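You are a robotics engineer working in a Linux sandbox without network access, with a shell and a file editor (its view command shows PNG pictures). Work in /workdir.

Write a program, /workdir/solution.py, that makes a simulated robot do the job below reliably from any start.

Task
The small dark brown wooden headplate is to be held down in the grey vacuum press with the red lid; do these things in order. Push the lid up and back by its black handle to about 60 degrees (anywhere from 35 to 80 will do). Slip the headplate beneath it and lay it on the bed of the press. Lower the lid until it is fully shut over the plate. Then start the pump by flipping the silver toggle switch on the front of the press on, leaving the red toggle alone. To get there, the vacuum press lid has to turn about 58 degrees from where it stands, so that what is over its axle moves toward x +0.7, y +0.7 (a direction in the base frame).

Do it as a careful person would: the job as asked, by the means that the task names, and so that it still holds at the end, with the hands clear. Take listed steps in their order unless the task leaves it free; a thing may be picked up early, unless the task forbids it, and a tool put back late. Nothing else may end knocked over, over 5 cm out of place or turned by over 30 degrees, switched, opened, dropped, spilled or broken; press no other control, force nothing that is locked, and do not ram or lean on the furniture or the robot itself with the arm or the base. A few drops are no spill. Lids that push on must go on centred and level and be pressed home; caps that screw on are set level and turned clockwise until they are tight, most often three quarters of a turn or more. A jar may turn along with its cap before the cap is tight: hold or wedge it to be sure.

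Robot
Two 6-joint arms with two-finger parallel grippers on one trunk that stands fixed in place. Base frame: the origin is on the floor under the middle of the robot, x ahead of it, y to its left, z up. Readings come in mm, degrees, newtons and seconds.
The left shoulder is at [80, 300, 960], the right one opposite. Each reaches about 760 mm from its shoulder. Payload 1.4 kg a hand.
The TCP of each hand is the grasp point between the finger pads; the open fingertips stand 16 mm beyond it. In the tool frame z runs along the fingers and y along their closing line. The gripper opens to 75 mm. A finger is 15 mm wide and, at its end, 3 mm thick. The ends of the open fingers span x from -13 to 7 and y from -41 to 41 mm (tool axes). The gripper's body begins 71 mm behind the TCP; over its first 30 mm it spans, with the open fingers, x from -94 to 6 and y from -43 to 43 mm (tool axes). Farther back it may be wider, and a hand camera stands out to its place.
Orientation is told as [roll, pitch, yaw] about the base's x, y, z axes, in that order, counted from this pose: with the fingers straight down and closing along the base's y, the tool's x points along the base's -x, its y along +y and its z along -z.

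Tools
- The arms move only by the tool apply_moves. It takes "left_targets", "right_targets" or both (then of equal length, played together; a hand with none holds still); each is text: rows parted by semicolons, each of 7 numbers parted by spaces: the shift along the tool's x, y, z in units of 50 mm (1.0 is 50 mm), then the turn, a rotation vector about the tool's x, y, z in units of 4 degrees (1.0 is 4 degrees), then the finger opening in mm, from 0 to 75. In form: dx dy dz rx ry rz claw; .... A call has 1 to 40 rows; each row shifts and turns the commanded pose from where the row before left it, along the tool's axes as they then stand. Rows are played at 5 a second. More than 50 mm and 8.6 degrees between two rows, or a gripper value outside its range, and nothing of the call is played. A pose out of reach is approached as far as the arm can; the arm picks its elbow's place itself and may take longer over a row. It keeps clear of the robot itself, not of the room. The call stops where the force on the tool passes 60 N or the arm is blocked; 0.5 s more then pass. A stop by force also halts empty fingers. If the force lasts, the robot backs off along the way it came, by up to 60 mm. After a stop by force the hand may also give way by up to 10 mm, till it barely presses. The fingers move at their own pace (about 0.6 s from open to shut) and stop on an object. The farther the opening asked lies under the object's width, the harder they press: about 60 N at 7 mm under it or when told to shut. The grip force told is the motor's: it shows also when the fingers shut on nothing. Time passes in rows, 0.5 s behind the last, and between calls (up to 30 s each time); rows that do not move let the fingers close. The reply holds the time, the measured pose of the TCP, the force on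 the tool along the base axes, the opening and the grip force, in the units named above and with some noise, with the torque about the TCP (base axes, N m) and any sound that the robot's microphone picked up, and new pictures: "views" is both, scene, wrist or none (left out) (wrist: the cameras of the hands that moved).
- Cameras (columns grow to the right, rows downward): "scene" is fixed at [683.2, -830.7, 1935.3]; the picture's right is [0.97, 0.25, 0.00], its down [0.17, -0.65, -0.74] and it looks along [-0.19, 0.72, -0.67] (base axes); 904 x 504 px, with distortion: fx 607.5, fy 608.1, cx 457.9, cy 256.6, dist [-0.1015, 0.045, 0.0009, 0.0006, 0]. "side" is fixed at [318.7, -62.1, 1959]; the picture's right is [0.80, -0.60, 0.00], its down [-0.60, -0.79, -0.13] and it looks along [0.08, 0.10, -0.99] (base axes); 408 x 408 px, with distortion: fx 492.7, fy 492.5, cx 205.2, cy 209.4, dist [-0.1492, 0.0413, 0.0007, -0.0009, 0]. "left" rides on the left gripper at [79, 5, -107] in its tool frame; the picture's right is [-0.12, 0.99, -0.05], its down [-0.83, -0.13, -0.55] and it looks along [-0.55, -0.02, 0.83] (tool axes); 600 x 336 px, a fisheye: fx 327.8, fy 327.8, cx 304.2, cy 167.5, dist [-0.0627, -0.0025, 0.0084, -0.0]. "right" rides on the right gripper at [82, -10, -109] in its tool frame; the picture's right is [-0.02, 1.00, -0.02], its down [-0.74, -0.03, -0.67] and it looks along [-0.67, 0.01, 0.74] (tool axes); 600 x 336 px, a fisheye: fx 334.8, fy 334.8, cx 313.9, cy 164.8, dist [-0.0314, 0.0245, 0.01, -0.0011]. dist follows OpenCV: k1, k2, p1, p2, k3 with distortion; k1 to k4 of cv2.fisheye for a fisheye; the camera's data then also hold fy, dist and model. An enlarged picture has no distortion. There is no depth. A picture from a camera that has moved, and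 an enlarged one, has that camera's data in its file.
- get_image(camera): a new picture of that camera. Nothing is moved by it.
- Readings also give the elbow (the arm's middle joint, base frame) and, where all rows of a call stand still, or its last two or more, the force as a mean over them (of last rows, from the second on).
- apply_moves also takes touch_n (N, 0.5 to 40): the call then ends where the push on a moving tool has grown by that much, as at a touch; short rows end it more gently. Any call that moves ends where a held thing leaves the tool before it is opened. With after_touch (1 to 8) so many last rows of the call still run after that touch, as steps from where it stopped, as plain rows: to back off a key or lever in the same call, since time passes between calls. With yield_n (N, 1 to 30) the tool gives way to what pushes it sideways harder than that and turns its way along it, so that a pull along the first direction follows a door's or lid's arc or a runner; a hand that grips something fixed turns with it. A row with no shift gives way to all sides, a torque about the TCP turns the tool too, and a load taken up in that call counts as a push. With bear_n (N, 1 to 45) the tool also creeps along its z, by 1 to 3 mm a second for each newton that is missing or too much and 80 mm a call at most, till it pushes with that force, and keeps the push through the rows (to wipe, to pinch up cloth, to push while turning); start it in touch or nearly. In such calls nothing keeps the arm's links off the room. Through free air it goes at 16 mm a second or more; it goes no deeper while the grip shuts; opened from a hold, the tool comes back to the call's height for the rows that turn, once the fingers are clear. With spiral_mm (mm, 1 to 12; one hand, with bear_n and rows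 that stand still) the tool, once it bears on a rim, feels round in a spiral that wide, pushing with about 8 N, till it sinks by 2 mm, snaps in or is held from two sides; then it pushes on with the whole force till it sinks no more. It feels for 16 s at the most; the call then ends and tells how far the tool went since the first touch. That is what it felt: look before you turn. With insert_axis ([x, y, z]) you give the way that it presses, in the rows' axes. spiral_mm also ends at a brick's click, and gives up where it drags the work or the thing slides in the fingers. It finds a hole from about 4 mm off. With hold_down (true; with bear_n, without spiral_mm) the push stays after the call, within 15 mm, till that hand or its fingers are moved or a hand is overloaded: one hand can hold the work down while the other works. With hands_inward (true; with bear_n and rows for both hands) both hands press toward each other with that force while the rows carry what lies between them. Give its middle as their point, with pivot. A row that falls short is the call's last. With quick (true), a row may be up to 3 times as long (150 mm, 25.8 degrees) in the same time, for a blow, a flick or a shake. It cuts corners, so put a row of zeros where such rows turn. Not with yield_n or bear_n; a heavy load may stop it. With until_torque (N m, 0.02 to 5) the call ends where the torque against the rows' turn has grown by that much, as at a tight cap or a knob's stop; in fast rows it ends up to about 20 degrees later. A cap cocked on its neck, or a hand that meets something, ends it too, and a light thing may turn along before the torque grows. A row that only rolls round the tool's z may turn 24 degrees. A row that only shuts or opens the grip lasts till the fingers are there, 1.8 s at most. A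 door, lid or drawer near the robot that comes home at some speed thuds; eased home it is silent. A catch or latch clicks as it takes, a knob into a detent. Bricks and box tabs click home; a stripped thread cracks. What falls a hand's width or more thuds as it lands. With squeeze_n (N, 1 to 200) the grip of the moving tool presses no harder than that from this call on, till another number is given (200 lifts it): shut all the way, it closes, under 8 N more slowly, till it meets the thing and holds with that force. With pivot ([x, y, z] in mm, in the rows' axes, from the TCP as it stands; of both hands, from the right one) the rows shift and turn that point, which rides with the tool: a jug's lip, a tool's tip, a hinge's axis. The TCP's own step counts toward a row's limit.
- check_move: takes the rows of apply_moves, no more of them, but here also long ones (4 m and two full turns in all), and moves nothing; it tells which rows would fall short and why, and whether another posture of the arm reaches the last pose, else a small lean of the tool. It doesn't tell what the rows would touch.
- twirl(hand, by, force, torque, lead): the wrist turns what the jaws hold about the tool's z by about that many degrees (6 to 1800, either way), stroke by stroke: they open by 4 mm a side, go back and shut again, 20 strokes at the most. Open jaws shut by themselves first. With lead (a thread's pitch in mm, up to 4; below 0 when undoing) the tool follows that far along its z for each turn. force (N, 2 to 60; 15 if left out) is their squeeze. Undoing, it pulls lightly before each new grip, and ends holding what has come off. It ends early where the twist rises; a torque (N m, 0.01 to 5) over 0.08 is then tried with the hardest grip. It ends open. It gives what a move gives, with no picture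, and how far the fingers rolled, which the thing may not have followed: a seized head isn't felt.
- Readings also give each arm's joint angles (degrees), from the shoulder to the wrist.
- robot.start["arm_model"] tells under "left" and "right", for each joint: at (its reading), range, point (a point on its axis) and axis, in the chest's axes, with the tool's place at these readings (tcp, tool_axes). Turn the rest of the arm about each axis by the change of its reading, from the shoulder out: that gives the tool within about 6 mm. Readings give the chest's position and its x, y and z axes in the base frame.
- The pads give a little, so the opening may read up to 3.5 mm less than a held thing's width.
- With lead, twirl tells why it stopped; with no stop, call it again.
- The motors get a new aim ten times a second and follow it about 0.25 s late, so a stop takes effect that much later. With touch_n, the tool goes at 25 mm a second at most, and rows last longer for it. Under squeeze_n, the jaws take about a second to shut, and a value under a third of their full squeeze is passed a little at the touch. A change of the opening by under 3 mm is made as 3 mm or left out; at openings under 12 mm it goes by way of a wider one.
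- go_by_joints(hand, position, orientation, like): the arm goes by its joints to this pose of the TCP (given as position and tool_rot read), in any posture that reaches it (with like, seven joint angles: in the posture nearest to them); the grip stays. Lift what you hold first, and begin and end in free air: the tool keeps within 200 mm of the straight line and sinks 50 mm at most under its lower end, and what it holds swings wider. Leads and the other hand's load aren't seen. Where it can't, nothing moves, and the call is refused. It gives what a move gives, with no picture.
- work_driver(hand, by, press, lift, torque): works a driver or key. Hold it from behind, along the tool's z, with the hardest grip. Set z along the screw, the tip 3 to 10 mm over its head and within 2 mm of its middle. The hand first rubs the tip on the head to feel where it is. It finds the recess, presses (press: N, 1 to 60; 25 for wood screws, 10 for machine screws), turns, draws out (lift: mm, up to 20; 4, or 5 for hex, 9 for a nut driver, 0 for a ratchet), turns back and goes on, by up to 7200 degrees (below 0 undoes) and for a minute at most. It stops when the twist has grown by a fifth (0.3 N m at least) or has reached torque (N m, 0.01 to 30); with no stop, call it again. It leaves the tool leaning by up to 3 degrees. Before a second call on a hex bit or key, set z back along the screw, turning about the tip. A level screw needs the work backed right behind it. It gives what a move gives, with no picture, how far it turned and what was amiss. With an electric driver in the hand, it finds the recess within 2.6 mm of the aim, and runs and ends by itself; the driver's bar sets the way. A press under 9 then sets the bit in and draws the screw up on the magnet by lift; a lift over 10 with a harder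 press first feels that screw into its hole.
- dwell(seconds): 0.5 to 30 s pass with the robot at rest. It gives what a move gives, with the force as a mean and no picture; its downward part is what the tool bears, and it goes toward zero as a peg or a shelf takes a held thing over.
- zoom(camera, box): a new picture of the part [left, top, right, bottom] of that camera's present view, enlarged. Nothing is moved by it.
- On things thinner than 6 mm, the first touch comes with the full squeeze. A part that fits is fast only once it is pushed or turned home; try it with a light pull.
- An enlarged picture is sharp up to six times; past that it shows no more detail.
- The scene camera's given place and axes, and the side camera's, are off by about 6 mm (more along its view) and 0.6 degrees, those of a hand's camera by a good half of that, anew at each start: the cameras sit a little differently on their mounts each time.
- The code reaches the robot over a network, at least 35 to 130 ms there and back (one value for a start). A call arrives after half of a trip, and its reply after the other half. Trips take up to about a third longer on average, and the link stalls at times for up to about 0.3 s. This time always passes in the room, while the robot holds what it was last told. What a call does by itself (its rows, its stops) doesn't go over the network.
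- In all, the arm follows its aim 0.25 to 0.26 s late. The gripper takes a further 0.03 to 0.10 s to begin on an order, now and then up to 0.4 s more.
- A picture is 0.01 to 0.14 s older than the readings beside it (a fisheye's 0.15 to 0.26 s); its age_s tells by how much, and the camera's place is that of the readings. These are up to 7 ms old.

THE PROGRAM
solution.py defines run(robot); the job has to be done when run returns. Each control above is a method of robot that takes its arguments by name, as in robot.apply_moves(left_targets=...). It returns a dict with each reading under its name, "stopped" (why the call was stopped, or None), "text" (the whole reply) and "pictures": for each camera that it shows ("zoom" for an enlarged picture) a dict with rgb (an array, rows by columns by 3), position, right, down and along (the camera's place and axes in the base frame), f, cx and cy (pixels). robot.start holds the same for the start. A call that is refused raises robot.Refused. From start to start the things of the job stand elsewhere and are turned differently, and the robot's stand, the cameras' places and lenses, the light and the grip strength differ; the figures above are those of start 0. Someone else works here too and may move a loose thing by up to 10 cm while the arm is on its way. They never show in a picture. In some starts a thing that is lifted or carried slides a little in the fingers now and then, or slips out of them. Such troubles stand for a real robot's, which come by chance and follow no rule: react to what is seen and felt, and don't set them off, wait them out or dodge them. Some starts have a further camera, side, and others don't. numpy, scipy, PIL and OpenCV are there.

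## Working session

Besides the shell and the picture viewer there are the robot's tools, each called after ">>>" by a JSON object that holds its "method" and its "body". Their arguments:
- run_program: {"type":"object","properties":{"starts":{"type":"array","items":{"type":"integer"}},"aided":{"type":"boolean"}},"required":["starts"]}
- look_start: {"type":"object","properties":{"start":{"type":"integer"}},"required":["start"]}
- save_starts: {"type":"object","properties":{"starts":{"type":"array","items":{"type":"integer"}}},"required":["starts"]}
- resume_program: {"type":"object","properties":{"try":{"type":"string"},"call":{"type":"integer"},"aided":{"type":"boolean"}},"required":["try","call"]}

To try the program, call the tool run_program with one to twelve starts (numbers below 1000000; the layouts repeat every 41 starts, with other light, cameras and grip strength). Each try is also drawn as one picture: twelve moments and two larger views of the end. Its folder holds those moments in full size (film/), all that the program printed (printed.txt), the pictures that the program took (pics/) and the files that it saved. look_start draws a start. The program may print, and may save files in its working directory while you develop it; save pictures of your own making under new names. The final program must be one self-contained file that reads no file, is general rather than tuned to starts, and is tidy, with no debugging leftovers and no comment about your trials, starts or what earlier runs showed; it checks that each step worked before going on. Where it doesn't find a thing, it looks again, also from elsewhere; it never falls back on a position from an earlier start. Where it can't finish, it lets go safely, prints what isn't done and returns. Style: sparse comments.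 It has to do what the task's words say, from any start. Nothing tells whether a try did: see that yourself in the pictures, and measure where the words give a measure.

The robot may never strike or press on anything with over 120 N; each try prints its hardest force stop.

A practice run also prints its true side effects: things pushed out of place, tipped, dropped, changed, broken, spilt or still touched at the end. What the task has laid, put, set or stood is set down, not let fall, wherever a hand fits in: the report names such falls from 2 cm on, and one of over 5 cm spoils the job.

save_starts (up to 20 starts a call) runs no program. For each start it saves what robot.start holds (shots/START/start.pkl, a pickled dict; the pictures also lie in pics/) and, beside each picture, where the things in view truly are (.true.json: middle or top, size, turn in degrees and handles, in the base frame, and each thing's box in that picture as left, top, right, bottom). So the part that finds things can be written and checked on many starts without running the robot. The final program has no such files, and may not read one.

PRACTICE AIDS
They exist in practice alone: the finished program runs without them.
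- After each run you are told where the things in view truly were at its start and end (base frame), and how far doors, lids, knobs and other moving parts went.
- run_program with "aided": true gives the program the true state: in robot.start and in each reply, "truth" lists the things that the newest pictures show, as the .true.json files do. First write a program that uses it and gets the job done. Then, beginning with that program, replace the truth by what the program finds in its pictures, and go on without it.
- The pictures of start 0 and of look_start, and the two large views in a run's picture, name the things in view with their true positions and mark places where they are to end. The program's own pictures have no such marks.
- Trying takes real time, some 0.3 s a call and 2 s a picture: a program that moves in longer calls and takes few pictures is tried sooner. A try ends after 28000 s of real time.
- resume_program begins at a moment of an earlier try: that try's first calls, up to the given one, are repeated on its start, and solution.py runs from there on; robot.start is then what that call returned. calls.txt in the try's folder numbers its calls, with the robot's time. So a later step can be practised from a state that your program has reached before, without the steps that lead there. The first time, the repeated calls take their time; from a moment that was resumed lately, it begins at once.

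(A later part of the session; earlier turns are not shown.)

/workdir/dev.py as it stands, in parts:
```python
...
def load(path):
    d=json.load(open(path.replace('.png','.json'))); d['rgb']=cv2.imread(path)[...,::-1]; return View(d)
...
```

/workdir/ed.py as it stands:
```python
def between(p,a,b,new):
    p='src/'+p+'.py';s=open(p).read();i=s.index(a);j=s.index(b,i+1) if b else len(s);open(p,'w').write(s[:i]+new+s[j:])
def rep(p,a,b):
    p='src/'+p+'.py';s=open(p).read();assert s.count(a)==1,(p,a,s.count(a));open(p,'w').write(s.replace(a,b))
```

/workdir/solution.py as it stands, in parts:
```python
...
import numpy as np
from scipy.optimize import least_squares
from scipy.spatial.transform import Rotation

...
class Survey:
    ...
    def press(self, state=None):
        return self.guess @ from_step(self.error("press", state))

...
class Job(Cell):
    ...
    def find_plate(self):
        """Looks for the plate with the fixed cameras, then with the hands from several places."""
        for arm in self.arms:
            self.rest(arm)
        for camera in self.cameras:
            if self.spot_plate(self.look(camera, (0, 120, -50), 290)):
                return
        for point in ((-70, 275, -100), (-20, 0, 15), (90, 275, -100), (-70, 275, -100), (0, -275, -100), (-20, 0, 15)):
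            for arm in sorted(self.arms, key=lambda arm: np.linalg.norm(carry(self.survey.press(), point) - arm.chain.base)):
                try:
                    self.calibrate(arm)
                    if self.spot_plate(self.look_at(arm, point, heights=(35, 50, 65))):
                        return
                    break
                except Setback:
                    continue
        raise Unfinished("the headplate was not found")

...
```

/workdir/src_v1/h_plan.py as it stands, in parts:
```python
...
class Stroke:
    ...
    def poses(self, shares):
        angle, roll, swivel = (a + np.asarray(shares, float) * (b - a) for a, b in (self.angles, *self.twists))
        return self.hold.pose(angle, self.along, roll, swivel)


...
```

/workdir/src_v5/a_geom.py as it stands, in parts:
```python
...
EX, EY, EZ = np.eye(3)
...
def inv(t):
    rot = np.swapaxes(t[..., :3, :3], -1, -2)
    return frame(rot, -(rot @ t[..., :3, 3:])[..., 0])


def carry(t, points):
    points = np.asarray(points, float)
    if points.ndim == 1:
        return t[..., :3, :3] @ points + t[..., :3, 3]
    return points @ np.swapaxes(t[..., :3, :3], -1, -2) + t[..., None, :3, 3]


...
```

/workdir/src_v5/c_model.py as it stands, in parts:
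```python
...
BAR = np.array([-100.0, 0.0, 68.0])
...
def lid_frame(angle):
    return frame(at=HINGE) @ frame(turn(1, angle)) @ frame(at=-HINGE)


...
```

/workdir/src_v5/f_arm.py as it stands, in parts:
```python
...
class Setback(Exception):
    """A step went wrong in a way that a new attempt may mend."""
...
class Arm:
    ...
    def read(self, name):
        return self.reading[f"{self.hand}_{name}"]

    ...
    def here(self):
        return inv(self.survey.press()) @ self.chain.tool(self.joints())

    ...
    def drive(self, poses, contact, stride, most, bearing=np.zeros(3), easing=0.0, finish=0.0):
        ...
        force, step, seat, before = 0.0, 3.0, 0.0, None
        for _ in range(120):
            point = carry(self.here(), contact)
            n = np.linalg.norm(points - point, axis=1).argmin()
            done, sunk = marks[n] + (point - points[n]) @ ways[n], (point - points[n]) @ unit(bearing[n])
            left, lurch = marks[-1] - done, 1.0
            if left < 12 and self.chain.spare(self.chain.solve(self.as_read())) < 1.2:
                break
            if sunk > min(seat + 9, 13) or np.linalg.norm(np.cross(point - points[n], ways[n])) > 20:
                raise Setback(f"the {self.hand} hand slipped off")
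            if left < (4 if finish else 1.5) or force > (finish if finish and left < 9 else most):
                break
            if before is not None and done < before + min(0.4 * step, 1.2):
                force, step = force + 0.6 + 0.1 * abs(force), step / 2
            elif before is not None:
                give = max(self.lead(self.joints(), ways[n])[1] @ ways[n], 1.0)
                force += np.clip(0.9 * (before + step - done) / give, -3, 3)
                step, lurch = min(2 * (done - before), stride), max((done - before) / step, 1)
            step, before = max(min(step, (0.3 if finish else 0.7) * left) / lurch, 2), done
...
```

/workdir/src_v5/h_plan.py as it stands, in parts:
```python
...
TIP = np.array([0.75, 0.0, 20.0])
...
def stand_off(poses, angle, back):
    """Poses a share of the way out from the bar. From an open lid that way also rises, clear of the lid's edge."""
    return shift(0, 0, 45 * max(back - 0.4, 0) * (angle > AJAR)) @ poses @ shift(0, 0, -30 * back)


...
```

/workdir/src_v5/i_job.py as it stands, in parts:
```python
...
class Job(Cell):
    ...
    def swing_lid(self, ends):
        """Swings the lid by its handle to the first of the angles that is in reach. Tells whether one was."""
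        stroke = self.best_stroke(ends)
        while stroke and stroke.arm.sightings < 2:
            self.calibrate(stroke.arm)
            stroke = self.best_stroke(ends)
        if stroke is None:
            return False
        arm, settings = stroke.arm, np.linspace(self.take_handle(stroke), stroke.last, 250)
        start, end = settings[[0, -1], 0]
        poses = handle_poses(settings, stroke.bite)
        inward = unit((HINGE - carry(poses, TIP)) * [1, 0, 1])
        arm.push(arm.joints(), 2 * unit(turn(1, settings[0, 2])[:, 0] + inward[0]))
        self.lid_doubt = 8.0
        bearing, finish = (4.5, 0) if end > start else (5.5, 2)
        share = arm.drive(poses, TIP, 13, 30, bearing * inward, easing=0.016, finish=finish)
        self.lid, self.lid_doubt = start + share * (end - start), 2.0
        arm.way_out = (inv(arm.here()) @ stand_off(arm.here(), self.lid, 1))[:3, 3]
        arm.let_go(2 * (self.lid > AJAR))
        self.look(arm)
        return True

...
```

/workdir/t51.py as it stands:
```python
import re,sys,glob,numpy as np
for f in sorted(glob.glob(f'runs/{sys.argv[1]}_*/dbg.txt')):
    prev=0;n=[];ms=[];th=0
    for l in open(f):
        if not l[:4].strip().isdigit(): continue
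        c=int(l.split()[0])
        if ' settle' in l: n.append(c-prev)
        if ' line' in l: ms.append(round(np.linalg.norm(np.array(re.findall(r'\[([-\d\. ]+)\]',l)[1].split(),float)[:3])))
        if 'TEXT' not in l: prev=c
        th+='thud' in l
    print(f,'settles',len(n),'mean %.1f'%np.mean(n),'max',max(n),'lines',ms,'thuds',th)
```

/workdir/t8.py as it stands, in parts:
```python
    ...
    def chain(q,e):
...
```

```bash
cd /workdir && for d in runs/0{18,19,20,21,22,23,24,25,27}_start*; do grep -v "   fit " $d/dbg.txt | grep -B1 -A2 "left the tool" | sed -e "s/array//g; s/the commanded pose is now the measured one//; s/  */ /g; s/\[ /[/g; s/ \]/]/g; s/sw .*//" | awk -v d=$d 'BEGIN{RS="--\n"} { n=split($0,L,"\n"); if (L[1] ~ /push/ && L[3] ~ /push/ && L[1] !~ /push \[0. 0. [02].\]/) print d "\n" $0 }'; done | cut -c1-150 | head -120
```

```text
runs/023_start14
317 643.1 push [-0.4 0. -5.4] at [-31.7 -0.8 210.8] off [0.7 0.2 1.4] F [-1.2 -0.1 6.7] 7.6 [lid 42.2 
318 646.1 TEXT ['stopped in row 8 (right hand): the held thing left the tool; ']
319 647.1 push [-0.1 0. -5.4] at [-43.2 0.1 202.3] off [-1.6 1.1 0.3] F [-2.5 0.7 8.3] 5.2 [lid 38.7 
320 649.6 push [0.5 0. -5.1] at [-52.6 -0.7 194.3] off [-1.4 0.3 0.7] F [-1.9 1.2 7.2] 4.8 [lid 35.7 

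runs/023_start22
244 470.9 push [1.1 0. -7.2] at [-101.2 -2.4 119.7] off [-3.9 -1.4 -6.6] F [-16.9 3.3 8.6] 8.3 [lid 13.7 
245 472.7 TEXT ['heard: thud', 'stopped in row 5 (right hand): the held thing left the tool; ']
246 474.8 push [1.9 0. -6.4] at [-117.6 -2.7 71.8] off [-13.4 -1.7 -38.6] F [-20.2 4. 10.8] 5.0 [lid -0.0 
248 491.6 push [3.6 0. -2.7] at [-119.2 -2.4 69.] off [-2.1 -1.4 -2.6] F [-24.2 3.8 9.7] 4.5 [lid -0.0 

runs/023_start27
142 286.2 push [-0.4 0. -5.1] at [-16.4 -0.1 224.2] off [0.2 0.7 0.8] F [1.3 -0.4 6.7] 7.0 [lid 46.7 
143 288.9 TEXT ['stopped in row 9 (right hand): the held thing left the tool; ']
144 290.0 push [-0. 0. -5.] at [-27.3 -0.2 216.5] off [-0.5 0.6 0.1] F [-7.3 -2.5 1.6] 6.4 [lid 43.4 
145 292.3 push [0.4 0. -4.8] at [-37.5 -0.8 209.2] off [-0.2 -0.1 1.] F [-0.9 0.3 7.2] 5.8 [lid 40.2 

runs/023_start28
 49 95.3 push [5.5 0. -0.6] at [-67.7 -0.3 180.6] off [-2. 0.7 -1.9] F [-12.7 0.5 -1.7] 7.2 [lid 30.2 
 50 97.5 TEXT ['stopped in row 7 (right hand): the held thing left the tool; ']
 51 98.3 push [5.5 0. -0.7] at [-57.3 0. 192.2] off [1.6 1. 1.9] F [-13.4 -0.3 -2.1] 6.8 [lid 34.3 
 52 101.1 push [5.1 0. -1.4] at [-49.6 -0.1 200.1] off [-0.2 0.9 -0.2] F [-10.4 -0. 0.2] 6.8 [lid 37.0 

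runs/024_start21
148 255.6 push [0.2 0. -5.1] at [-39.7 -3.3 205.6] off [-0.9 -2.3 0.5] F [-0.7 0.4 7.2] 6.8 [lid 39.5 
149 258.2 TEXT ['stopped in row 9 (right hand): the held thing left the tool; ']
150 259.2 push [0.7 0. -4.8] at [-47.7 -1.1 197.9] off [0.5 -0.1 1.] F [-7.3 -0.2 5.7] 6.2 [lid 36.6 
151 261.4 push [1.1 0. -4.7] at [-55. -1. 191.1] off [2.1 -0. 3.1] F [-2.9 -0.5 7.] 6.2 [lid 34.2 

runs/024_start25
 47 92.0 push [4.2 0. -1.8] at [-82.8 -0.7 163.7] off [0.8 0.3 0.8] F [-14.6 1.6 -1.8] 5.9 [lid 24.8 
 48 93.1 TEXT ['stopped in row 1 (right hand): the held thing left the tool; ']
 49 95.3 push [3.9 0. -2.3] at [-75.8 -0.9 173.5] off [-0. 0. -0.3] F [-13.5 2.5 1.3] 5.1 [lid 27.9 
 50 97.4 push [3.6 0. -2.7] at [-68.3 -0.6 183.] off [-1. 0.4 -1.3] F [-11.9 1.5 0.5] 5.1 [lid 30.9 

runs/025_start11
210 419.7 push [2.9 0. -3.3] at [-100.5 -2.7 130.6] off [-0.6 -1.7 0.1] F [-8.5 2.4 4.] 6.1 [lid 15.2 
211 422.1 TEXT ['stopped in row 6 (right hand): the held thing left the tool; ']
212 422.9 push [3.1 0. -2.9] at [-106.6 -0.6 116.1] off [-1.1 0.4 -2.] F [-10.8 0.9 3.6] 5.2 [lid 11.1 
213 424.9 push [3.4 0. -2.4] at [-110.1 -1.2 107.1] off [0.2 -0.2 1.7] F [-11.1 1.6 4.9] 5.2 [lid 8.8 

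runs/025_start58
172 329.4 push [-0.8 0. -4.9] at [6.4 -2.1 236.8] off [0.2 -1.2 0.4] F [1.1 0.8 7.7] 6.2 [lid 53.2 
173 331.7 TEXT ['stopped in row 6 (right hand): the held thing left the tool; ']
174 333.5 push [-0.6 0. -4.9] at [0.6 -2.3 233.4] off [0.8 -1.3 0.3] F [0.4 0.1 8.1] 6.0 [lid 51.6 
175 336.1 push [-0.3 0. -4.9] at [-9.6 -2.7 227.6] off [1.3 -1.7 1.] F [0.1 0.3 7.] 6.0 [lid 48.8 

runs/027_start84
190 355.8 push [1.9 0. -5.8] at [-47. -8.3 200.4] off [-0.7 0.5 0.5] F [-3.5 -0.4 7.6] 6.5 [lid 37.1 
191 357.6 TEXT ['stopped in row 5 (right hand): the held thing left the tool; ']
192 359.2 push [2.4 0. -5.5] at [-57.6 -7.8 189.9] off [-1.6 0.9 -0.8] F [-4.5 -0.8 8.2] 6.1 [lid 33.4 
193 361.5 push [3. 0. -5.] at [-66.5 -8.6 180.3] off [-1.5 0.1 -0.7] F [-2.9 0.4 7.3] 5.9 [lid 30.1 

runs/027_start85
 52 84.5 push [6.1 0. 0.] at [-57.1 18.4 191.9] off [0.5 -0.2 1.3] F [-9.4 2.7 -0.] 7.2 [lid 33.1 
 53 87.0 TEXT ['stopped in row 8 (left hand): the held thing left the tool; ']
 54 87.8 push [5.8 0. -0.6] at [-36.3 25.5 194.7] off [12.2 6.3 -5.4] F [-5.5 4.1 -0.1] 9.9 [lid 35.8 
 54 87.8 BACK_OFF cpu 8 [lid 35.8 

runs/027_start85
104 158.8 push [7.7 -0. 1.8] at [-60.2 19.9 190.3] off [-0.6 1.4 0.3] F [-8.2 0.1 -1.3] 6.8 [lid 32.0 
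105 160.6 TEXT ['stopped in row 4 (left hand): the held thing left the tool; ']
106 162.0 push [7.6 -0. 1.2] at [-44.1 26.4 196.3] off [6.5 7.3 -3.3] F [-8.6 5. -4.6] 9.5 [lid 35.1 
107 164.3 push [7.3 0. 0.4] at [-37.4 27.1 202.] off [0.5 7.3 -4.4] F [-9.8 3. -2.3] 9.5 [lid 37.1 

runs/027_start89
 56 112.9 push [6.8 0. -1.3] at [-4.2 -0.5 231.4] off [1.8 -1.5 1.1] F [-12.2 0. -4.2] 8.2 [lid 50.2 
 57 114.5 TEXT ['stopped in row 2 (right hand): the held thing left the tool; ']
 58 115.3 push [0. 0. 2.] at [-1.6 -1.8 246.5] off [2.5 -1.3 15.1] F [-3.3 -0.6 -4.1] 4.3 [lid 50.3 
 59 116.6 out [-28. -1.1 279.1] [lid 50.3 

runs/027_start94
 50 98.2 push [6.4 0. -0.5] at [-42.1 -1. 207.6] off [-1.3 -0. -1.6] F [-11.2 0.8 -3.9] 6.4 [lid 39.2 
 51 99.3 TEXT ['stopped in row 1 (right hand): the held thing left the tool; ']
 52 102.0 push [6.5 0. -0.7] at [-30.4 -0. 218.1] off [1.3 1. 1.5] F [-9.5 0.6 -2.7] 4.9 [lid 43.1 
 53 105.4 push [6. 0. -1.4] at [-20.9 0. 224.8] off [0.1 1. -0.1] F [-9. -0.2 -1.5] 4.9 [lid 45.9 
```

```bash
cd /workdir && python - <<'E'
from ed import *
rep('f_arm','''            if sunk > min(seat + 9, 13) or np.linalg.norm(np.cross(point - points[n], ways[n])) > 20:
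                raise Setback(f"the {self.hand} hand slipped off")
''','''            astray = max(sunk - min(seat + 9, 13), np.linalg.norm(np.cross(point - points[n], ways[n])) - 20)
            if astray > (10 if self.read("finger_gap") > self.gap + 3 else 0):
                raise Setback(f"the {self.hand} hand slipped off")
''')
rep('i_job','''        arm.way_out = (inv(arm.here()) @ stand_off(arm.here(), self.lid, 1))[:3, 3]
''','''        here = arm.here()
        deep = np.clip(TIP[2] - stroke.bite - carry(inv(here) @ lid_frame(self.lid), BAR)[2], 0, 20)
        arm.way_out = (inv(here) @ stand_off(here, self.lid, 1))[:3, 3] - deep * EZ
''')
E
awk 'length>120 {print FILENAME": "FNR": "length}' src/[a-i]_*.py; cat build.py
```

```text
src/i_job.py: 139: 125
import sys,re
out=[]
for f in sys.argv[1:]:
    t=''.join(l for l in open('src/'+f+'.py') if not l.rstrip().endswith('# build'))
    out.append(t.strip('\n')+'\n')
open('solution.py','w').write('\n\n'.join(out))
```

```bash
cd /workdir && python - <<'E'
from ed import *
rep('i_job','''        here = arm.here()
        deep = np.clip(TIP[2] - stroke.bite - carry(inv(here) @ lid_frame(self.lid), BAR)[2], 0, 20)
        arm.way_out = (inv(here) @ stand_off(here, self.lid, 1))[:3, 3] - deep * EZ
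''','''        here, planned = arm.here(), poses[np.abs(settings[:, 0] - self.lid).argmin()]
        sunk = max((inv(planned) @ here)[2, 3], 0)
        arm.way_out = (inv(here) @ stand_off(here, self.lid, 1))[:3, 3] - sunk * EZ
''')
rep('i_job','''        for point in ((-70, 275, -100), (-20, 0, 15), (90, 275, -100), (-70, 275, -100), (0, -275, -100), (-20, 0, 15)):
            for arm in sorted(self.arms, key=lambda arm: np.linalg.norm(carry(self.survey.press(), point) - arm.chain.base)):
''','''        bed, beside = (-20, 0, 15), (-70, 275, -100)
        for point in (beside, bed, (90, 275, -100), beside, (0, -275, -100), bed):
            site = carry(self.survey.press(), point)
            for arm in sorted(self.arms, key=lambda arm: np.linalg.norm(site - arm.chain.base)):
''')
rep('a_geom','from scipy.optimize import least_squares\n','from scipy.optimize import least_squares  # build\n')
E
./mk z_dbg && python -c "
import ast,collections
src=open('solution.py').read()
" && ./mk && python - <<'E'
import ast,re
src=open('/workdir/solution.py').read()
t=ast.parse(src)
names=set()
for n in ast.walk(t):
    if isinstance(n,(ast.FunctionDef,ast.ClassDef)): names.add(n.name)
for n in t.body:
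    if isinstance(n,ast.Assign):
        for x in ast.walk(n):
            if isinstance(x,ast.Name) and isinstance(x.ctx,ast.Store): names.add(x.id)
for n in ast.walk(t):
    if isinstance(n,ast.Attribute) and isinstance(n.ctx,ast.Store): names.add(n.attr)
for k in sorted(names):
    if len(re.findall(r'\b'+k+r'\b',src))<2: print('unused',k)
# unused locals/args
for f in ast.walk(t):
    if isinstance(f,ast.FunctionDef):
        st={x.id for x in ast.walk(f) if isinstance(x,ast.Name) and isinstance(x.ctx,ast.Store)}|{a.arg for a in f.args.args}
        ld={x.id for x in ast.walk(f) if isinstance(x,ast.Name) and isinstance(x.ctx,ast.Load)}
        u=st-ld-{'_','self'}
        if u: print(f.name,u)
print(len(src.splitlines()))
E
./mk z_dbg
```

```text
edges {'eye'}
__init__ {'far_b', 'far_a'}
find_press {'attempt'}
1834
```

>>> {"method": "run_program", "body": {"starts": [91,100,105,106,126,136], "aided": true}}

```text
start 91: the program ran to its end; ended at 335 s after 192 calls; force stops 0; side effects: none; picture: runs/028_start91/film.png
truly, at the start (base frame, mm): vacuum press lid middle [658.0, -340.0, 1008.0], turned to -0.0 degrees (shut 0.0, open 95.0); walnut headplate middle [567.0, -66.0, 870.0], turned -19.0 degrees; vacuum press bed top [660.0, -340.0, 977.0], turned -87.0 degrees; vacuum press pump switch middle [505.0, -218.0, 907.0], turned to -0.0 degrees (shut 0.0, open 50.0); vacuum press vent valve middle [510.0, -298.0, 907.0], turned to -0.0 degrees (shut 0.0, open 50.0)
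truly, at the end (base frame, mm): vacuum press lid middle [658.0, -340.0, 1008.0], turned to 0.0 degrees (shut 0.0, open 95.0); walnut headplate middle [661.0, -340.0, 984.0], turned 3.0 degrees; vacuum press bed top [660.0, -340.0, 977.0], turned -87.0 degrees; vacuum press pump switch middle [505.0, -218.0, 922.0], turned to 50.0 degrees (shut 0.0, open 50.0); vacuum press vent valve middle [510.0, -298.0, 907.0], turned to -0.0 degrees (shut 0.0, open 50.0)
truly, parts that move: vacuum press lid turns from 0 (shut) to 95 (open) degrees: -0 at the start, -0 to 52 on the way, 0 at the end; vacuum press pump switch turns from 0 (shut) to 50 (open) degrees: -0 at the start, -0 to 50 on the way, 50 at the end; vacuum press vent valve turns from 0 (shut) to 50 (open) degrees: -0 at the start, -0 to -0 on the way, -0 at the end; vacuum press diaphragm slides from 0 (shut) to 20 (open) mm: -0 at the start, -0 to -0 on the way, -0 at the end
Done: the headplate is in the shut press and the pump is on.

start 100: the program ran to its end; ended at 491 s after 265 calls; force stops 0; side effects: none; picture: runs/028_start100/film.png
truly, at the start (base frame, mm): vacuum press lid middle [632.0, -376.0, 1003.0], turned to -0.0 degrees (shut 0.0, open 95.0); walnut headplate middle [599.0, -110.0, 864.0], turned 87.0 degrees; vacuum press bed top [633.0, -376.0, 972.0], turned -88.0 degrees; vacuum press pump switch middle [481.0, -250.0, 902.0], turned to -0.0 degrees (shut 0.0, open 50.0); vacuum press vent valve middle [484.0, -330.0, 902.0], turned to -0.0 degrees (shut 0.0, open 50.0); vacuum press diaphragm middle [633.0, -376.0, 996.0], slid to -0.0 (shut 0.0, open 20.0)
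truly, at the end (base frame, mm): vacuum press lid middle [632.0, -376.0, 1003.0], turned to 0.0 degrees (shut 0.0, open 95.0); walnut headplate middle [638.0, -376.0, 978.0], turned -178.0 degrees; vacuum press bed top [633.0, -376.0, 972.0], turned -88.0 degrees; vacuum press pump switch middle [481.0, -250.0, 917.0], turned to 50.0 degrees (shut 0.0, open 50.0); vacuum press vent valve middle [484.0, -330.0, 902.0], turned to -0.0 degrees (shut 0.0, open 50.0); vacuum press diaphragm middle [633.0, -376.0, 987.0], slid to 8.5 (shut 0.0, open 20.0)
truly, parts that move: vacuum press lid turns from 0 (shut) to 95 (open) degrees: -0 at the start, -0 to 53.6 on the way, 0 at the end; vacuum press pump switch turns from 0 (shut) to 50 (open) degrees: -0 at the start, -0 to 50 on the way, 50 at the end; vacuum press vent valve turns from 0 (shut) to 50 (open) degrees: -0 at the start, -0 to -0 on the way, -0 at the end; vacuum press diaphragm slides from 0 (shut) to 20 (open) mm: -0 at the start, -0 to 8.5 on the way, 8.5 at the end
Done: the headplate is in the shut press and the pump is on.

start 105: the program ran to its end; ended at 551 s after 341 calls; force stops 0; side effects: none; picture: runs/028_start105/film.png
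truly, at the start (base frame, mm): vacuum press lid middle [694.0, -200.0, 1009.0], turned to -0.0 degrees (shut 0.0, open 95.0); walnut headplate middle [677.0, 112.0, 871.0], turned 14.0 degrees; vacuum press bed top [696.0, -200.0, 978.0], turned -84.0 degrees; vacuum press pump switch middle [534.0, -87.0, 908.0], turned to -0.0 degrees (shut 0.0, open 50.0); vacuum press vent valve middle [543.0, -167.0, 908.0], turned to -0.0 degrees (shut 0.0, open 50.0)
truly, at the end (base frame, mm): vacuum press lid middle [694.0, -200.0, 1009.0], turned to 0.0 degrees (shut 0.0, open 95.0); walnut headplate middle [703.0, -199.0, 985.0], turned 7.0 degrees; vacuum press bed top [696.0, -200.0, 978.0], turned -84.0 degrees; vacuum press pump switch middle [534.0, -87.0, 923.0], turned to 50.0 degrees (shut 0.0, open 50.0); vacuum press vent valve middle [543.0, -167.0, 908.0], turned to -0.0 degrees (shut 0.0, open 50.0)
truly, parts that move: vacuum press lid turns from 0 (shut) to 95 (open) degrees: -0 at the start, -0 to 49.8 on the way, 0 at the end; vacuum press pump switch turns from 0 (shut) to 50 (open) degrees: -0 at the start, -0 to 50 on the way, 50 at the end; vacuum press vent valve turns from 0 (shut) to 50 (open) degrees: -0 at the start, -0 to -0 on the way, -0 at the end; vacuum press diaphragm slides from 0 (shut) to 20 (open) mm: -0 at the start, -0 to 8.8 on the way, 8.8 at the end
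Trying again: the headplate slipped.
Trying again: the fingertips missed the handle.
Done: the headplate is in the shut press and the pump is on.

start 106: the program ran to its end; ended at 365 s after 231 calls; force stops 0; side effects: none; picture: runs/028_start106/film.png
truly, at the start (base frame, mm): vacuum press lid middle [736.0, 270.0, 1005.0], turned to -0.0 degrees (shut 0.0, open 95.0); walnut headplate middle [438.0, 359.0, 867.0], turned 33.0 degrees; vacuum press bed top [737.0, 271.0, 974.0], turned -40.0 degrees; vacuum press pump switch middle [542.0, 241.0, 904.0], turned to -0.0 degrees (shut 0.0, open 50.0); vacuum press vent valve middle [603.0, 190.0, 904.0], turned to -0.0 degrees (shut 0.0, open 50.0)
truly, at the end (base frame, mm): vacuum press lid middle [736.0, 270.0, 1005.0], turned to 0.0 degrees (shut 0.0, open 95.0); walnut headplate middle [690.0, 294.0, 981.0], turned 40.0 degrees; vacuum press bed top [737.0, 271.0, 974.0], turned -40.0 degrees; vacuum press pump switch middle [542.0, 241.0, 919.0], turned to 50.0 degrees (shut 0.0, open 50.0); vacuum press vent valve middle [603.0, 190.0, 904.0], turned to -0.0 degrees (shut 0.0, open 50.0)
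truly, parts that move: vacuum press lid turns from 0 (shut) to 95 (open) degrees: -0 at the start, -0 to 48.4 on the way, 0 at the end; vacuum press pump switch turns from 0 (shut) to 50 (open) degrees: -0 at the start, -0 to 50 on the way, 50 at the end; vacuum press vent valve turns from 0 (shut) to 50 (open) degrees: -0 at the start, -0 to -0 on the way, -0 at the end; vacuum press diaphragm slides from 0 (shut) to 20 (open) mm: -0 at the start, -0 to -0 on the way, -0 at the end
Done: the headplate is in the shut press and the pump is on.

start 126: the program ran to its end; ended at 355 s after 200 calls; force stops 0; side effects: none; picture: runs/028_start126/film.png
truly, at the start (base frame, mm): vacuum press lid middle [655.0, 324.0, 997.0], turned to -0.0 degrees (shut 0.0, open 95.0); walnut headplate middle [476.0, 532.0, 859.0], turned 12.0 degrees; vacuum press bed top [656.0, 325.0, 966.0], turned -38.0 degrees; vacuum press pump switch middle [462.0, 289.0, 896.0], turned to -0.0 degrees (shut 0.0, open 50.0); vacuum press vent valve middle [525.0, 240.0, 896.0], turned to -0.0 degrees (shut 0.0, open 50.0); vacuum press diaphragm middle [656.0, 325.0, 990.0], slid to -0.0 (shut 0.0, open 20.0)
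truly, at the end (base frame, mm): vacuum press lid middle [655.0, 324.0, 997.0], turned to 0.0 degrees (shut 0.0, open 95.0); walnut headplate middle [657.0, 324.0, 973.0], turned 42.0 degrees; vacuum press bed top [656.0, 325.0, 966.0], turned -38.0 degrees; vacuum press pump switch middle [462.0, 289.0, 911.0], turned to 50.0 degrees (shut 0.0, open 50.0); vacuum press vent valve middle [525.0, 240.0, 896.0], turned to -0.0 degrees (shut 0.0, open 50.0)
truly, parts that move: vacuum press lid turns from 0 (shut) to 95 (open) degrees: -0 at the start, -0 to 55.6 on the way, 0 at the end; vacuum press pump switch turns from 0 (shut) to 50 (open) degrees: -0 at the start, -0 to 50 on the way, 50 at the end; vacuum press vent valve turns from 0 (shut) to 50 (open) degrees: -0 at the start, -0 to -0 on the way, -0 at the end; vacuum press diaphragm slides from 0 (shut) to 20 (open) mm: -0 at the start, -0 to 8.5 on the way, 8.5 at the end
Done: the headplate is in the shut press and the pump is on.

start 136: the program ran to its end; ended at 365 s after 209 calls; force stops 0; side effects: none; picture: runs/028_start136/film.png
truly, at the start (base frame, mm): vacuum press lid middle [566.0, -534.0, 1014.0], turned to -0.0 degrees (shut 0.0, open 95.0); walnut headplate middle [725.0, -323.0, 876.0], turned 130.0 degrees; vacuum press bed top [568.0, -535.0, 983.0], turned -135.0 degrees; vacuum press pump switch middle [555.0, -338.0, 914.0], turned to -0.0 degrees (shut 0.0, open 50.0); vacuum press vent valve middle [498.0, -395.0, 914.0], turned to -0.0 degrees (shut 0.0, open 50.0)
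truly, at the end (base frame, mm): vacuum press lid middle [566.0, -534.0, 1014.0], turned to 0.0 degrees (shut 0.0, open 95.0); walnut headplate middle [568.0, -535.0, 990.0], turned 136.0 degrees; vacuum press bed top [568.0, -535.0, 983.0], turned -135.0 degrees; vacuum press pump switch middle [555.0, -338.0, 928.0], turned to 50.0 degrees (shut 0.0, open 50.0); vacuum press vent valve middle [498.0, -395.0, 914.0], turned to -0.0 degrees (shut 0.0, open 50.0)
truly, parts that move: vacuum press lid turns from 0 (shut) to 95 (open) degrees: -0 at the start, -0 to 53.5 on the way, 0 at the end; vacuum press pump switch turns from 0 (shut) to 50 (open) degrees: -0 at the start, -0 to 50 on the way, 50 at the end; vacuum press vent valve turns from 0 (shut) to 50 (open) degrees: -0 at the start, -0 to -0 on the way, -0 at the end; vacuum press diaphragm slides from 0 (shut) to 20 (open) mm: -0 at the start, -0 to -0 on the way, -0 at the end
Done: the headplate is in the shut press and the pump is on.
```

View /workdir/runs/028_start106/film.png

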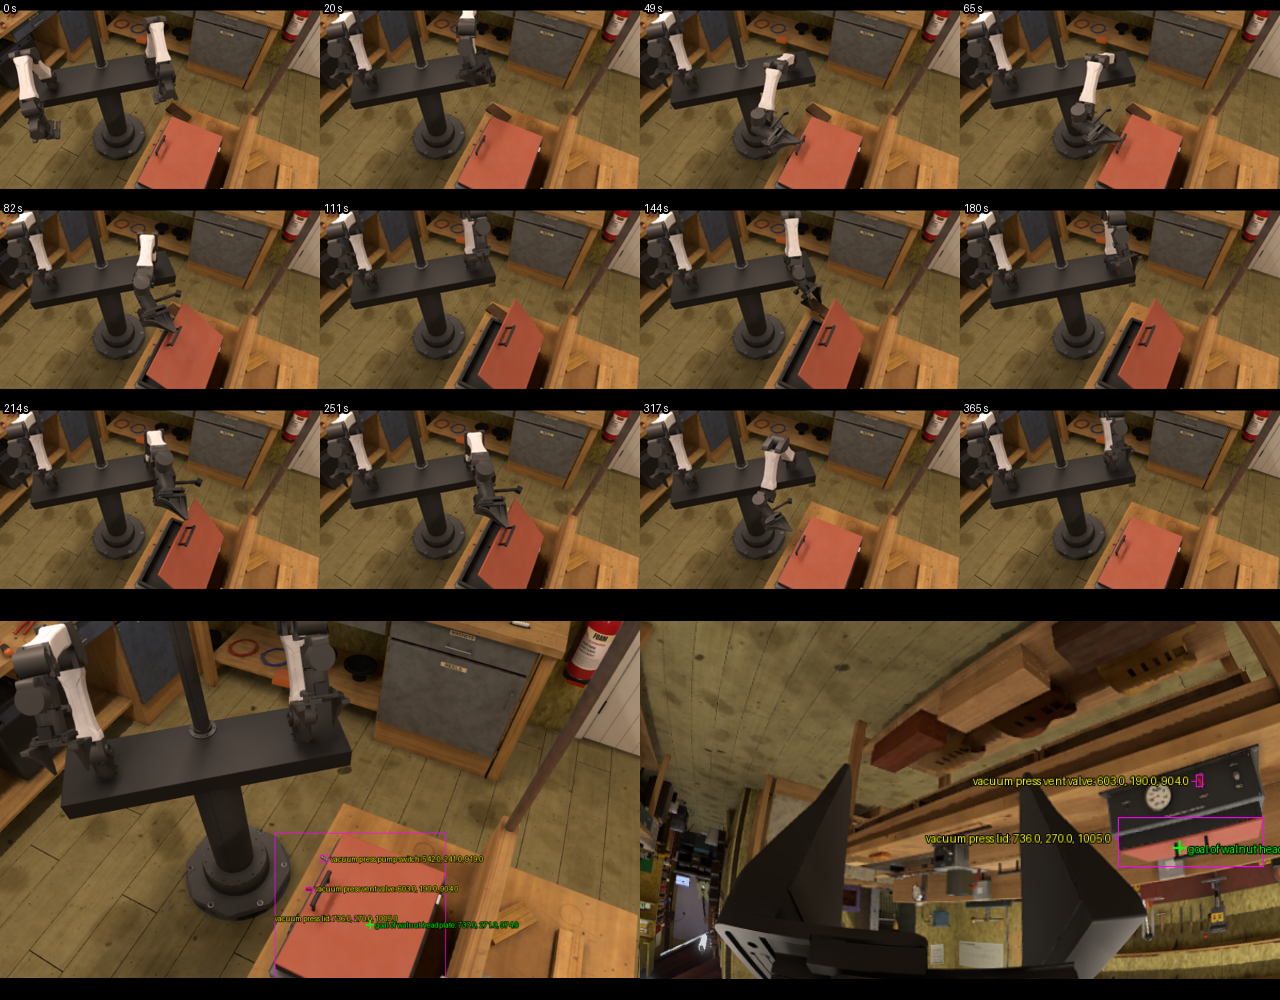

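```bash
cd /workdir && cat shots/24/pics/*scene*.true.json | python -c "
import json,sys
d=json.load(sys.stdin)
for t in (d if isinstance(d,list) else d.get('things',d)): print(t)
"; python t51.py 028; ./lg 028 105 | grep -n "BACK_OFF\|!!\|thud\|plan\|LOAD\|SHUT" | head -40
```

```text
{'name': 'vacuum press lid', 'centre': [736.0, 270.0, 1005.0], 'handles': [[672.0, 194.0, 1042.0]], 'moves': 'turns', 'axis': [-0.77, 0.64, 0.0], 'pivot': [816.0, 366.0, 1002.0], 'now': -0.0, 'shut_open': [0.0, 95.0], 'box': [493, 284, 678, 476]}
{'name': 'walnut headplate', 'centre': [438.0, 359.0, 867.0], 'size': [130.0, 60.0, 14.0], 'yaw': 33.0, 'tilt': 0, 'foot_top_z': [860.0, 874.0], 'box': [452, 265, 525, 299]}
{'name': 'vacuum press bed', 'top': [737.0, 271.0, 974.0], 'size': [260.0, 180.0], 'yaw': -40.0}
{'name': 'vacuum press pump switch', 'centre': [542.0, 241.0, 904.0], 'handles': [[538.0, 237.0, 902.0]], 'moves': 'turns', 'axis': [-0.77, 0.64, 0.0], 'pivot': [552.0, 253.0, 912.0], 'now': -0.0, 'shut_open': [0.0, 50.0], 'box': [470, 334, 484, 341]}
{'name': 'vacuum press vent valve', 'centre': [603.0, 190.0, 904.0], 'handles': [[599.0, 185.0, 902.0]], 'moves': 'turns', 'axis': [-0.77, 0.64, 0.0], 'pivot': [613.0, 202.0, 912.0], 'now': -0.0, 'shut_open': [0.0, 50.0], 'box': [469, 371, 483, 379]}
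{'name': 'vacuum press diaphragm', 'centre': [737.0, 271.0, 998.0], 'moves': 'slides', 'axis': [0.0, 0.0, -1.0], 'now': -0.0, 'shut_open': [0.0, 20.0]}
runs/028_start100/dbg.txt settles 23 mean 2.3 max 8 lines [1, 14, 5, 1] thuds 0
runs/028_start105/dbg.txt settles 39 mean 2.5 max 9 lines [1, 10, 5, 3, 3, 3, 5, 1] thuds 1
runs/028_start106/dbg.txt settles 22 mean 2.0 max 8 lines [2, 6, 5, 8, 2] thuds 1
runs/028_start126/dbg.txt settles 16 mean 1.8 max 4 lines [3, 3, 4] thuds 1
runs/028_start136/dbg.txt settles 16 mean 2.1 max 5 lines [1, 2, 2] thuds 0
runs/028_start91/dbg.txt settles 16 mean 1.8 max 4 lines [2, 4, 1] thuds 1
58: 61 111.7 LOAD_PLATE cpu 12 [lid 49.8 sw -0 pl [15.8 311.9 -107.] 8]
64: 65 122.4 plan (11.2, 'left', ([-53.1, 0. , 13.3]), ([0.6, 0. , -0.8]), (([-75., 306., -107.]), 22), (None,))
69: 71 146.7 LOAD_PLATE cpu 23 [lid 49.8 sw -0 pl [15.8 311.9 -107.] 8]
75: 75 156.5 plan (14.7, 'left', ([-63.1, 0. , 13.3]), ([0.6, 0. , -0.8]), (([-75., 306., -107.]), 22), (None,))
88:102 202.5 !! the headplate slipped 
89:102 202.5 !! the headplate slipped [-4.2 -1.6 -2.5 0. -0.7 -0.6]
90:102 202.5 BACK_OFF cpu 38 [lid 49.8 sw -0 pl [4.1 315.2 -107.] 11]
91:102 202.5 LOAD_PLATE cpu 38 [lid 49.8 sw -0 pl [4.1 315.2 -107.] 11]
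97:108 215.4 plan (11.0, 'left', ([-53.1, 0. , 13.3]), ([0.6, 0. , -0.8]), (([-75., 320., -107.]), 10), (None,))
121:148 275.2 LOAD_PLATE cpu 50 [lid 49.8 sw -0 pl [-67.9 319.1 -107.] 10]
127:152 284.3 plan (-0.0, 'right', ([-38.6, 0. , 11.3]), ([0.8, 0. , -0.6]), None, (None,))
151:194 351.8 LOAD_PLATE cpu 63 [lid 49.8 sw -0 pl [7.3 -0.1 7.] 1]
157:198 360.7 SHUT_LID cpu 65 [lid 49.8 sw -0 pl [7.3 -0.1 7.] 1]
195:258 425.6 BACK_OFF cpu 68 [lid 49.8 sw -0 pl [7.3 -0.1 7.] 1]
196:258 425.6 SHUT_LID cpu 68 [lid 49.8 sw -0 pl [7.3 -0.1 7.] 1]
```

```bash
cd /workdir; for s in 91 105 106 126; do echo == $s; W=150 ./lg 028 $s 0 2000 | grep -B6 -A2 thud | sed 's/sw .*//'; done
```

```text
== 91
145 259.6 push [3.4 0. -5.1] at [-87.6 -2.1 153.] off [0.5 -1.1 2.1] F [-4.5 2.1 8.] 6.5 [lid 22.5 
146 261.2 push [3.6 0. -4.9] at [-94. -2.1 142.] off [-0.3 -1.1 0.4] F [-5.8 1.4 7.1] 6.5 [lid 19.3 
147 262.9 push [4. 0. -4.5] at [-99.6 -2.1 132.] off [0.4 -1.1 2.2] F [-6. 1. 7.2] 6.5 [lid 16.5 
148 264.5 push [4.2 0. -4.2] at [-106.1 -2.1 117.4] off [-1.4 -1.1 -2.5] F [-10. 2.8 4.9] 6.2 [lid 12.5 
149 266.4 push [4.6 0. -3.6] at [-111.7 -1.7 102.7] off [-1.9 -0.7 -3.9] F [-11.6 1.4 4.8] 6.2 [lid 8.6 
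150 268.6 push [4.9 0. -2.9] at [-117.5 -0.5 82.9] off [-4.2 0.5 -13.4] F [-13.6 2. 5.2] 6.0 [lid 3.1 
151 274.1 TEXT ['heard: thud']
151 274.1 push [5.3 0. -1.3] at [-120.2 -1.3 70.4] off [-2.2 -0.3 -8.8] F [-12. 2.2 3.6] 6.0 [lid -0.0 
152 277.3 push [5.1 0. -2.9] at [-120.7 -1.9 68.8] off [-0.5 -0.9 -3.1] F [-12.6 1.8 4.9] 6.2 [lid -0.0 
== 105
300 488.0 push [5.2 0. -1.7] at [-116. -3.1 83.9] off [0.2 -0.4 1.8] F [-5.8 0. 3.3] 5.9 [lid 4.5 
301 488.9 push [5.3 0. -1.7] at [-116.3 -3.5 82.6] off [0.5 -0.8 2.8] F [-5.6 1.1 3.6] 5.9 [lid 4.2 
302 489.7 push [5.2 0. -1.9] at [-117. -2.9 79.] off [-0.2 -0.2 -0.8] F [-11.1 -0.8 3.4] 5.9 [lid 3.3 
303 491.1 push [5.3 0. -1.7] at [-117.8 -3.7 77.7] off [-0.3 -0.9 1.] F [-6.2 1.1 2.9] 5.9 [lid 2.9 
304 492.1 push [5.3 0. -1.6] at [-117.9 -3.7 75.8] off [0.2 -0.9 0.6] F [-5.8 0.7 3.8] 5.9 [lid 2.5 
305 493.0 push [5.3 0. -1.6] at [-118.4 -3. 74.8] off [0. -0.3 1.2] F [-8.5 0.2 3.7] 5.9 [lid 2.2 
306 495.2 TEXT ['heard: thud']
306 495.2 push [5.1 0. -2.9] at [-119.9 -3.4 65.9] off [0.7 -0.6 -5.7] F [-5.7 0. -0.1] 5.9 [lid -0.0 
307 496.2 push [0. 0. 0.] at [-120.2 -3.7 66.8] off [-0.3 -0.4 0.9] F [-1. 0.5 -1.6] 5.9 [lid -0.0 
== 106
185 293.4 push [5.2 0. -2.] at [-114.8 14.1 89.2] off [0.3 2.2 2.2] F [-8.9 12.3 -0.1] 6.1 [lid 5.5 
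186 294.6 push [5.2 0. -2.1] at [-116.4 13.8 83.2] off [-0.4 2.2 -0.8] F [-7. 3.8 1.3] 6.1 [lid 3.9 
187 296.1 push [5.2 0. -1.9] at [-117.1 13.6 80.3] off [-0.2 2.2 0.1] F [-8.5 7.7 -0.5] 6.1 [lid 3.1 
188 297.5 push [5.3 0. -1.8] at [-117.5 13.4 78.1] off [-0. 2.2 0.3] F [-7. 4.2 0.9] 6.1 [lid 2.6 
189 298.7 push [5.3 -0. -1.8] at [-117.4 13.3 78.] off [0.4 2.2 1.7] F [-6.9 5.7 0.8] 5.8 [lid 2.6 
190 299.7 push [5.2 -0. -2.4] at [-118.2 13.2 75.3] off [-0.4 2.1 -1.] F [-6.6 3.2 1.9] 6.1 [lid 1.9 
191 302.3 TEXT ['heard: thud']
191 302.3 push [5.1 0. -2.9] at [-119.8 12.9 67.4] off [0.7 2.2 -4.6] F [-6.4 0.2 3.5] 6.1 [lid -0.0 
192 303.2 push [0. 0. 0.] at [-121.7 12.4 69.1] off [-1.8 -0.5 1.6] F [2.1 -11. 2.9] 6.1 [lid -0.0 
== 126
156 284.2 push [5.3 0. -1.5] at [-112.7 13.4 91.7] off [0.3 4.8 2.1] F [-5.5 7.3 -0.2] 6.4 [lid 5.9 
157 285.6 push [5.3 0. -1.7] at [-113.8 13. 85.5] off [0. 4.6 -0.5] F [-7.5 11.9 -1.1] 6.4 [lid 4.4 
158 287.4 push [5.3 0. -1.5] at [-114.6 12.9 83.7] off [0.1 4.9 2.1] F [-6.4 7.4 0.7] 6.4 [lid 3.9 
159 288.7 push [5.3 0. -1.7] at [-115.6 12.8 78.9] off [-0.4 4.9 -1.] F [-5. 1.2 -0.7] 6.4 [lid 2.7 
160 290.3 push [5.3 0. -1.4] at [-116. 12.5 76.4] off [-0.2 4.8 -0.8] F [-5.2 9.7 -1.3] 6.4 [lid 2.2 
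161 292.1 push [5.4 0. -1.2] at [-116.3 12.5 75.4] off [-0. 5. 0.8] F [-4.9 7.5 -0.5] 6.4 [lid 1.9 
162 294.8 TEXT ['heard: thud']
162 294.8 push [5.1 0. -2.9] at [-117.6 12. 67.5] off [-1. 4.8 -4.4] F [-6.6 3.9 2.] 6.4 [lid -0.0 
163 295.8 push [0. 0. 0.] at [-119.5 12. 68.6] off [-1.9 -0.1 1.1] F [-0.2 1.2 0.2] 6.4 [lid -0.0 
```

```bash
cd /workdir && W=160 ./lg 028 105 198 70 | sed 's/sw .*//'
```

```text
198 360.7 look side lid 49.9/0.4 [lid 49.8 
198 360.7 plate True (([7.6, -0.3, 7.]), 0.8) [lid 49.8 
198 360.7 SHUT_LID cpu 65 [lid 49.8 
199 360.7 look side lid 49.9/0.4 [lid 49.8 
200 360.7 look scene lid 49.9/0.4 [lid 49.8 
200 360.7 stroke right [49.9 0. 15. 10. -90.] [0. 0. 10. 10. -90.] 9.5
201 366.0 grip (5.5,) 5.9
202 374.4 travel right [-37.2 -7.8 268.5] [11. 29. 47. 29. -5. -89.] [lid 49.8 
203 375.3 settle [-38.4 -7.9 265.2] miss [-0.4 2.1 1.7 -0.1 -0.1 0.3]
205 376.3 look right lid 49.8/0.4 ('jump', ([3.7, -1.3, -3.9]), ([-0.1, 0.2, 0. , -1.4, 1. , 0.1])) [lid 49.8 
206 377.6 settle [-27.5 -5.9 243.9] miss [0.1 -2.2 -1.6 0.1 -0.1 -0.3]
208 378.7 look right lid 49.7/0.4 ('jump', ([0.2, 0.1, -0.4]), ([-0.1, 0.2, 0. , -1.3, 0.9, 0.2])) [lid 49.8 
212 382.3 settle [-17.7 -4. 232.1] miss [-1.5 -1.1 0.3 -0. -0.1 -0.]
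213 383.5 line [-9.7 -2.6 229.9] miss [0.9 2.2 1.4 -0.4 0.1 0.2] [lid 49.8 
214 384.6 push [0. 0. 2.] at [-7.2 -4.3 241.8] off [1.7 -1.1 14.5] F [-9.9 0.1 -6.1] 5.9 [lid 49.8 
215 385.9 out [-37.6 -8.4 274.1] [lid 49.8 
216 386.8 settle [-39.1 -7.9 264.8] miss [0.2 -0.4 -1.5 0.4 0.1 0.5]
218 387.9 look right lid 49.8/0.4 ('jump', ([0.1, 1.2, 0.]), ([-0. , 0.2, 0.1, -1.4, 0.7, 0.2])) [lid 49.8 
219 389.4 settle [-27.5 -5.9 243.9] miss [-0.2 -2.2 -0.3 0.1 -0.1 -0.2]
221 390.4 look right lid 49.7/0.4 ('jump', ([-0.2, 0.2, 0.2]), ([-0. , 0.2, 0.1, -1.4, 0.7, 0.2])) [lid 49.8 
224 393.7 settle [-17.8 -4. 232.] miss [0.4 -0.1 -0.9 -0.2 0. 0.4]
225 395.1 line [-9.8 -2.6 229.9] miss [-1.9 -2.3 0.7 0. -0.1 -0.1] [lid 49.8 
226 396.1 push [0. 0. 2.] at [-8.4 1.9 252.5] off [0.5 2.5 20.5] F [-9.1 -0.6 -6.4] 5.9 [lid 49.8 
227 397.5 out [-39.6 -4.2 286.4] [lid 49.8 
228 398.6 settle [-39.2 -7.9 264.8] miss [-2.2 0.2 -0.4 0.1 -0.3 0.2]
230 399.6 look right lid 49.8/0.4 ('jump', ([-0.2, 0.4, 0.1]), ([-0. , 0.2, 0.1, -1.5, 0.6, 0.3])) [lid 49.8 
231 401.3 settle [-27.5 -5.9 243.9] miss [0.5 -0.6 -0.8 -0.1 0.3 0.1]
233 402.4 look right lid 49.8/0.4 ('jump', ([-0.3, -0.6, -0.]), ([-0. , 0.2, 0.1, -1.6, 0.6, 0.2])) [lid 49.8 
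235 404.6 settle [-17.5 -4. 232.2] miss [1.1 -0.4 0.8 0.5 0. -0.]
236 405.8 line [-9.6 -2.6 230.] miss [-1.3 -3. -0.7 0.3 -0.3 -0.1] [lid 49.8 
237 406.9 push [0. 0. 2.] at [-9.1 -0.5 251.3] off [0.5 1. 18.2] F [-7.9 -0.5 -5.4] 5.9 [lid 49.8 
238 408.2 out [-37.2 -6.1 280.9] [lid 49.8 
240 409.9 settle [-38.9 -7.9 264.9] miss [-1.1 2. -0.4 -0.3 -0.3 -0.4]
242 411.0 look right lid 49.8/0.4 ('jump', ([0.3, 0.1, -0.4]), ([-0.1, 0.2, 0.1, -1.5, 0.6, 0.1])) [lid 49.8 
246 414.6 settle [-27.3 -5.9 244.] miss [0.2 0.8 -1.1 0.2 -0.3 -0.]
248 415.7 look right lid 49.7/0.4 ('jump', ([0.2, 0.1, -0.1]), ([-0. , 0.2, 0.1, -1.5, 0.6, 0.1])) [lid 49.8 
255 421.8 settle [-17.6 -4. 232.1] miss [-0.7 -0.2 -1.1 -0.2 0.1 0.5]
256 423.2 line [-9.6 -2.6 230.] miss [0.4 -4.7 -1.9 0.6 -0.1 -0.2] [lid 49.8 
257 424.2 push [0. 0. 2.] at [-9. -3.5 258.2] off [1.2 -0.1 23.3] F [-1.1 -0.2 -1.] 5.9 [lid 49.8 
258 425.6 out [-38.8 -10.1 284.7] [lid 49.8 
258 425.6 BACK_OFF cpu 68 [lid 49.8 
258 425.6 SHUT_LID cpu 68 [lid 49.8 
259 425.6 look side lid 49.9/0.4 [lid 49.8 
260 425.6 look scene lid 49.9/0.4 [lid 49.8 
260 425.6 stroke right [49.9 0. 15. 10. -90.] [0. 0. 10. 10. -90.] 9.5
261 427.6 travel right [-39.7 -7.9 267.] [11. 28. 49. 27. -5. -89.] [lid 49.8 
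262 428.4 settle [-38.6 -7.9 265.1] miss [0.5 0.3 1. -0.5 0. 0.2]
264 429.5 look right lid 49.7/0.4 ('jump', ([0.5, -0.2, -1.1]), ([-0.1, 0.2, 0.1, -1.3, 0.7, -0.1])) [lid 49.8 
266 431.6 settle [-27.6 -5.9 243.8] miss [0.6 -0.1 -2.1 0.3 0. 0.]
268 432.6 look right lid 49.8/0.4 ('jump', ([-0.6, 0.5, 0.7]), ([-0. , 0.2, 0. , -1.4, 0.7, 0.])) [lid 49.8 
271 435.7 settle [-17.5 -4. 232.2] miss [-0.6 1.1 1.4 -0.4 -0.2 -0.1]
272 437.0 line [-9.5 -2.6 230.1] miss [-1.1 -0.8 -0.1 -0. 0.3 0.3] [lid 49.8 
273 437.9 grip (5.5,) 5.9
274 438.7 push [1.6 0. -1.2] at [-8.3 -1.2 227.9] off [1.1 -0. -2.9] F [-10.5 -0.4 -3.3] 5.9 [lid 49.8 
275 442.3 push [2.9 0. -4.7] at [-9.1 -3. 225.3] off [2.5 -0.2 -2.4] F [0.2 1. 6.2] 5.9 [lid 49.6 
276 444.3 push [2.7 0. -4.8] at [-9.3 -2.4 224.7] off [3.4 0.4 -0.3] F [1.6 1.3 7.3] 6.3 [lid 49.5 
277 445.6 push [2.2 0. -5.1] at [-10.8 -2.5 223.8] off [0.8 0.2 -0.8] F [-1.1 0.5 5.8] 6.3 [lid 49.1 
278 447.8 push [2.3 0. -5.] at [-10.9 -2.8 223.6] off [3.1 -0.1 1.1] F [1.6 0.8 7.4] 6.3 [lid 49.1 
279 449.6 push [1.7 0. -5.4] at [-12.1 -3. 222.6] off [0.4 -0.2 -0.5] F [-3.9 0.2 4.5] 6.3 [lid 48.8 
280 451.7 push [1.8 0. -5.4] at [-12.4 -3. 222.6] off [2.6 -0.2 1.4] F [0.7 0.1 8.1] 6.3 [lid 48.7 
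281 453.1 push [1.2 0. -5.8] at [-13.5 -2.6 221.7] off [0.8 0.1 0.1] F [-1.5 0.5 6.6] 6.3 [lid 48.4 
282 454.9 push [1.2 0. -5.8] at [-14.7 -3.3 220.9] off [1.5 -0.6 0.7] F [1.6 0.5 7.7] 6.3 [lid 48.0 
283 455.8 push [1. 0. -5.9] at [-16.3 -3.5 220.] off [0.5 -0.7 0.3] F [0.9 0.3 7.6] 6.3 [lid 47.5 
284 457.8 push [0.9 0. -6.] at [-18.8 -3.1 218.3] off [0.6 -0.4 0.3] F [0.2 0.7 8.2] 6.3 [lid 46.8 
285 460.0 push [1. 0. -6.] at [-22.7 -2.4 215.6] off [1.2 0.4 0.8] F [0.1 1.1 8.1] 6.3 [lid 45.5 
286 462.2 push [1.2 0. -6.] at [-29.1 -2.5 211.3] off [1. 0.2 1.1] F [-0.2 0. 7.] 6.3 [lid 43.6 
287 464.3 push [1.4 0. -6.] at [-38.3 -2.5 204.1] off [1. 0.2 1.2] F [-0.5 0.4 7.6] 6.3 [lid 40.8 
288 466.4 push [1.7 0. -5.9] at [-46.9 -2.5 197.] off [0.6 0.2 1.3] F [-3.1 0.6 6.9] 6.3 [lid 38.0 
289 468.5 push [2. 0. -5.8] at [-56.9 -3.3 187.5] off [-0.9 -0.5 -0.1] F [-0.5 -0.2 8.6] 6.3 [lid 34.6 
290 470.6 push [2.5 0. -5.5] at [-65.3 -3.5 178.6] off [-0.7 -0.8 0.1] F [-2.5 1.5 6.4] 6.3 [lid 31.5 
```

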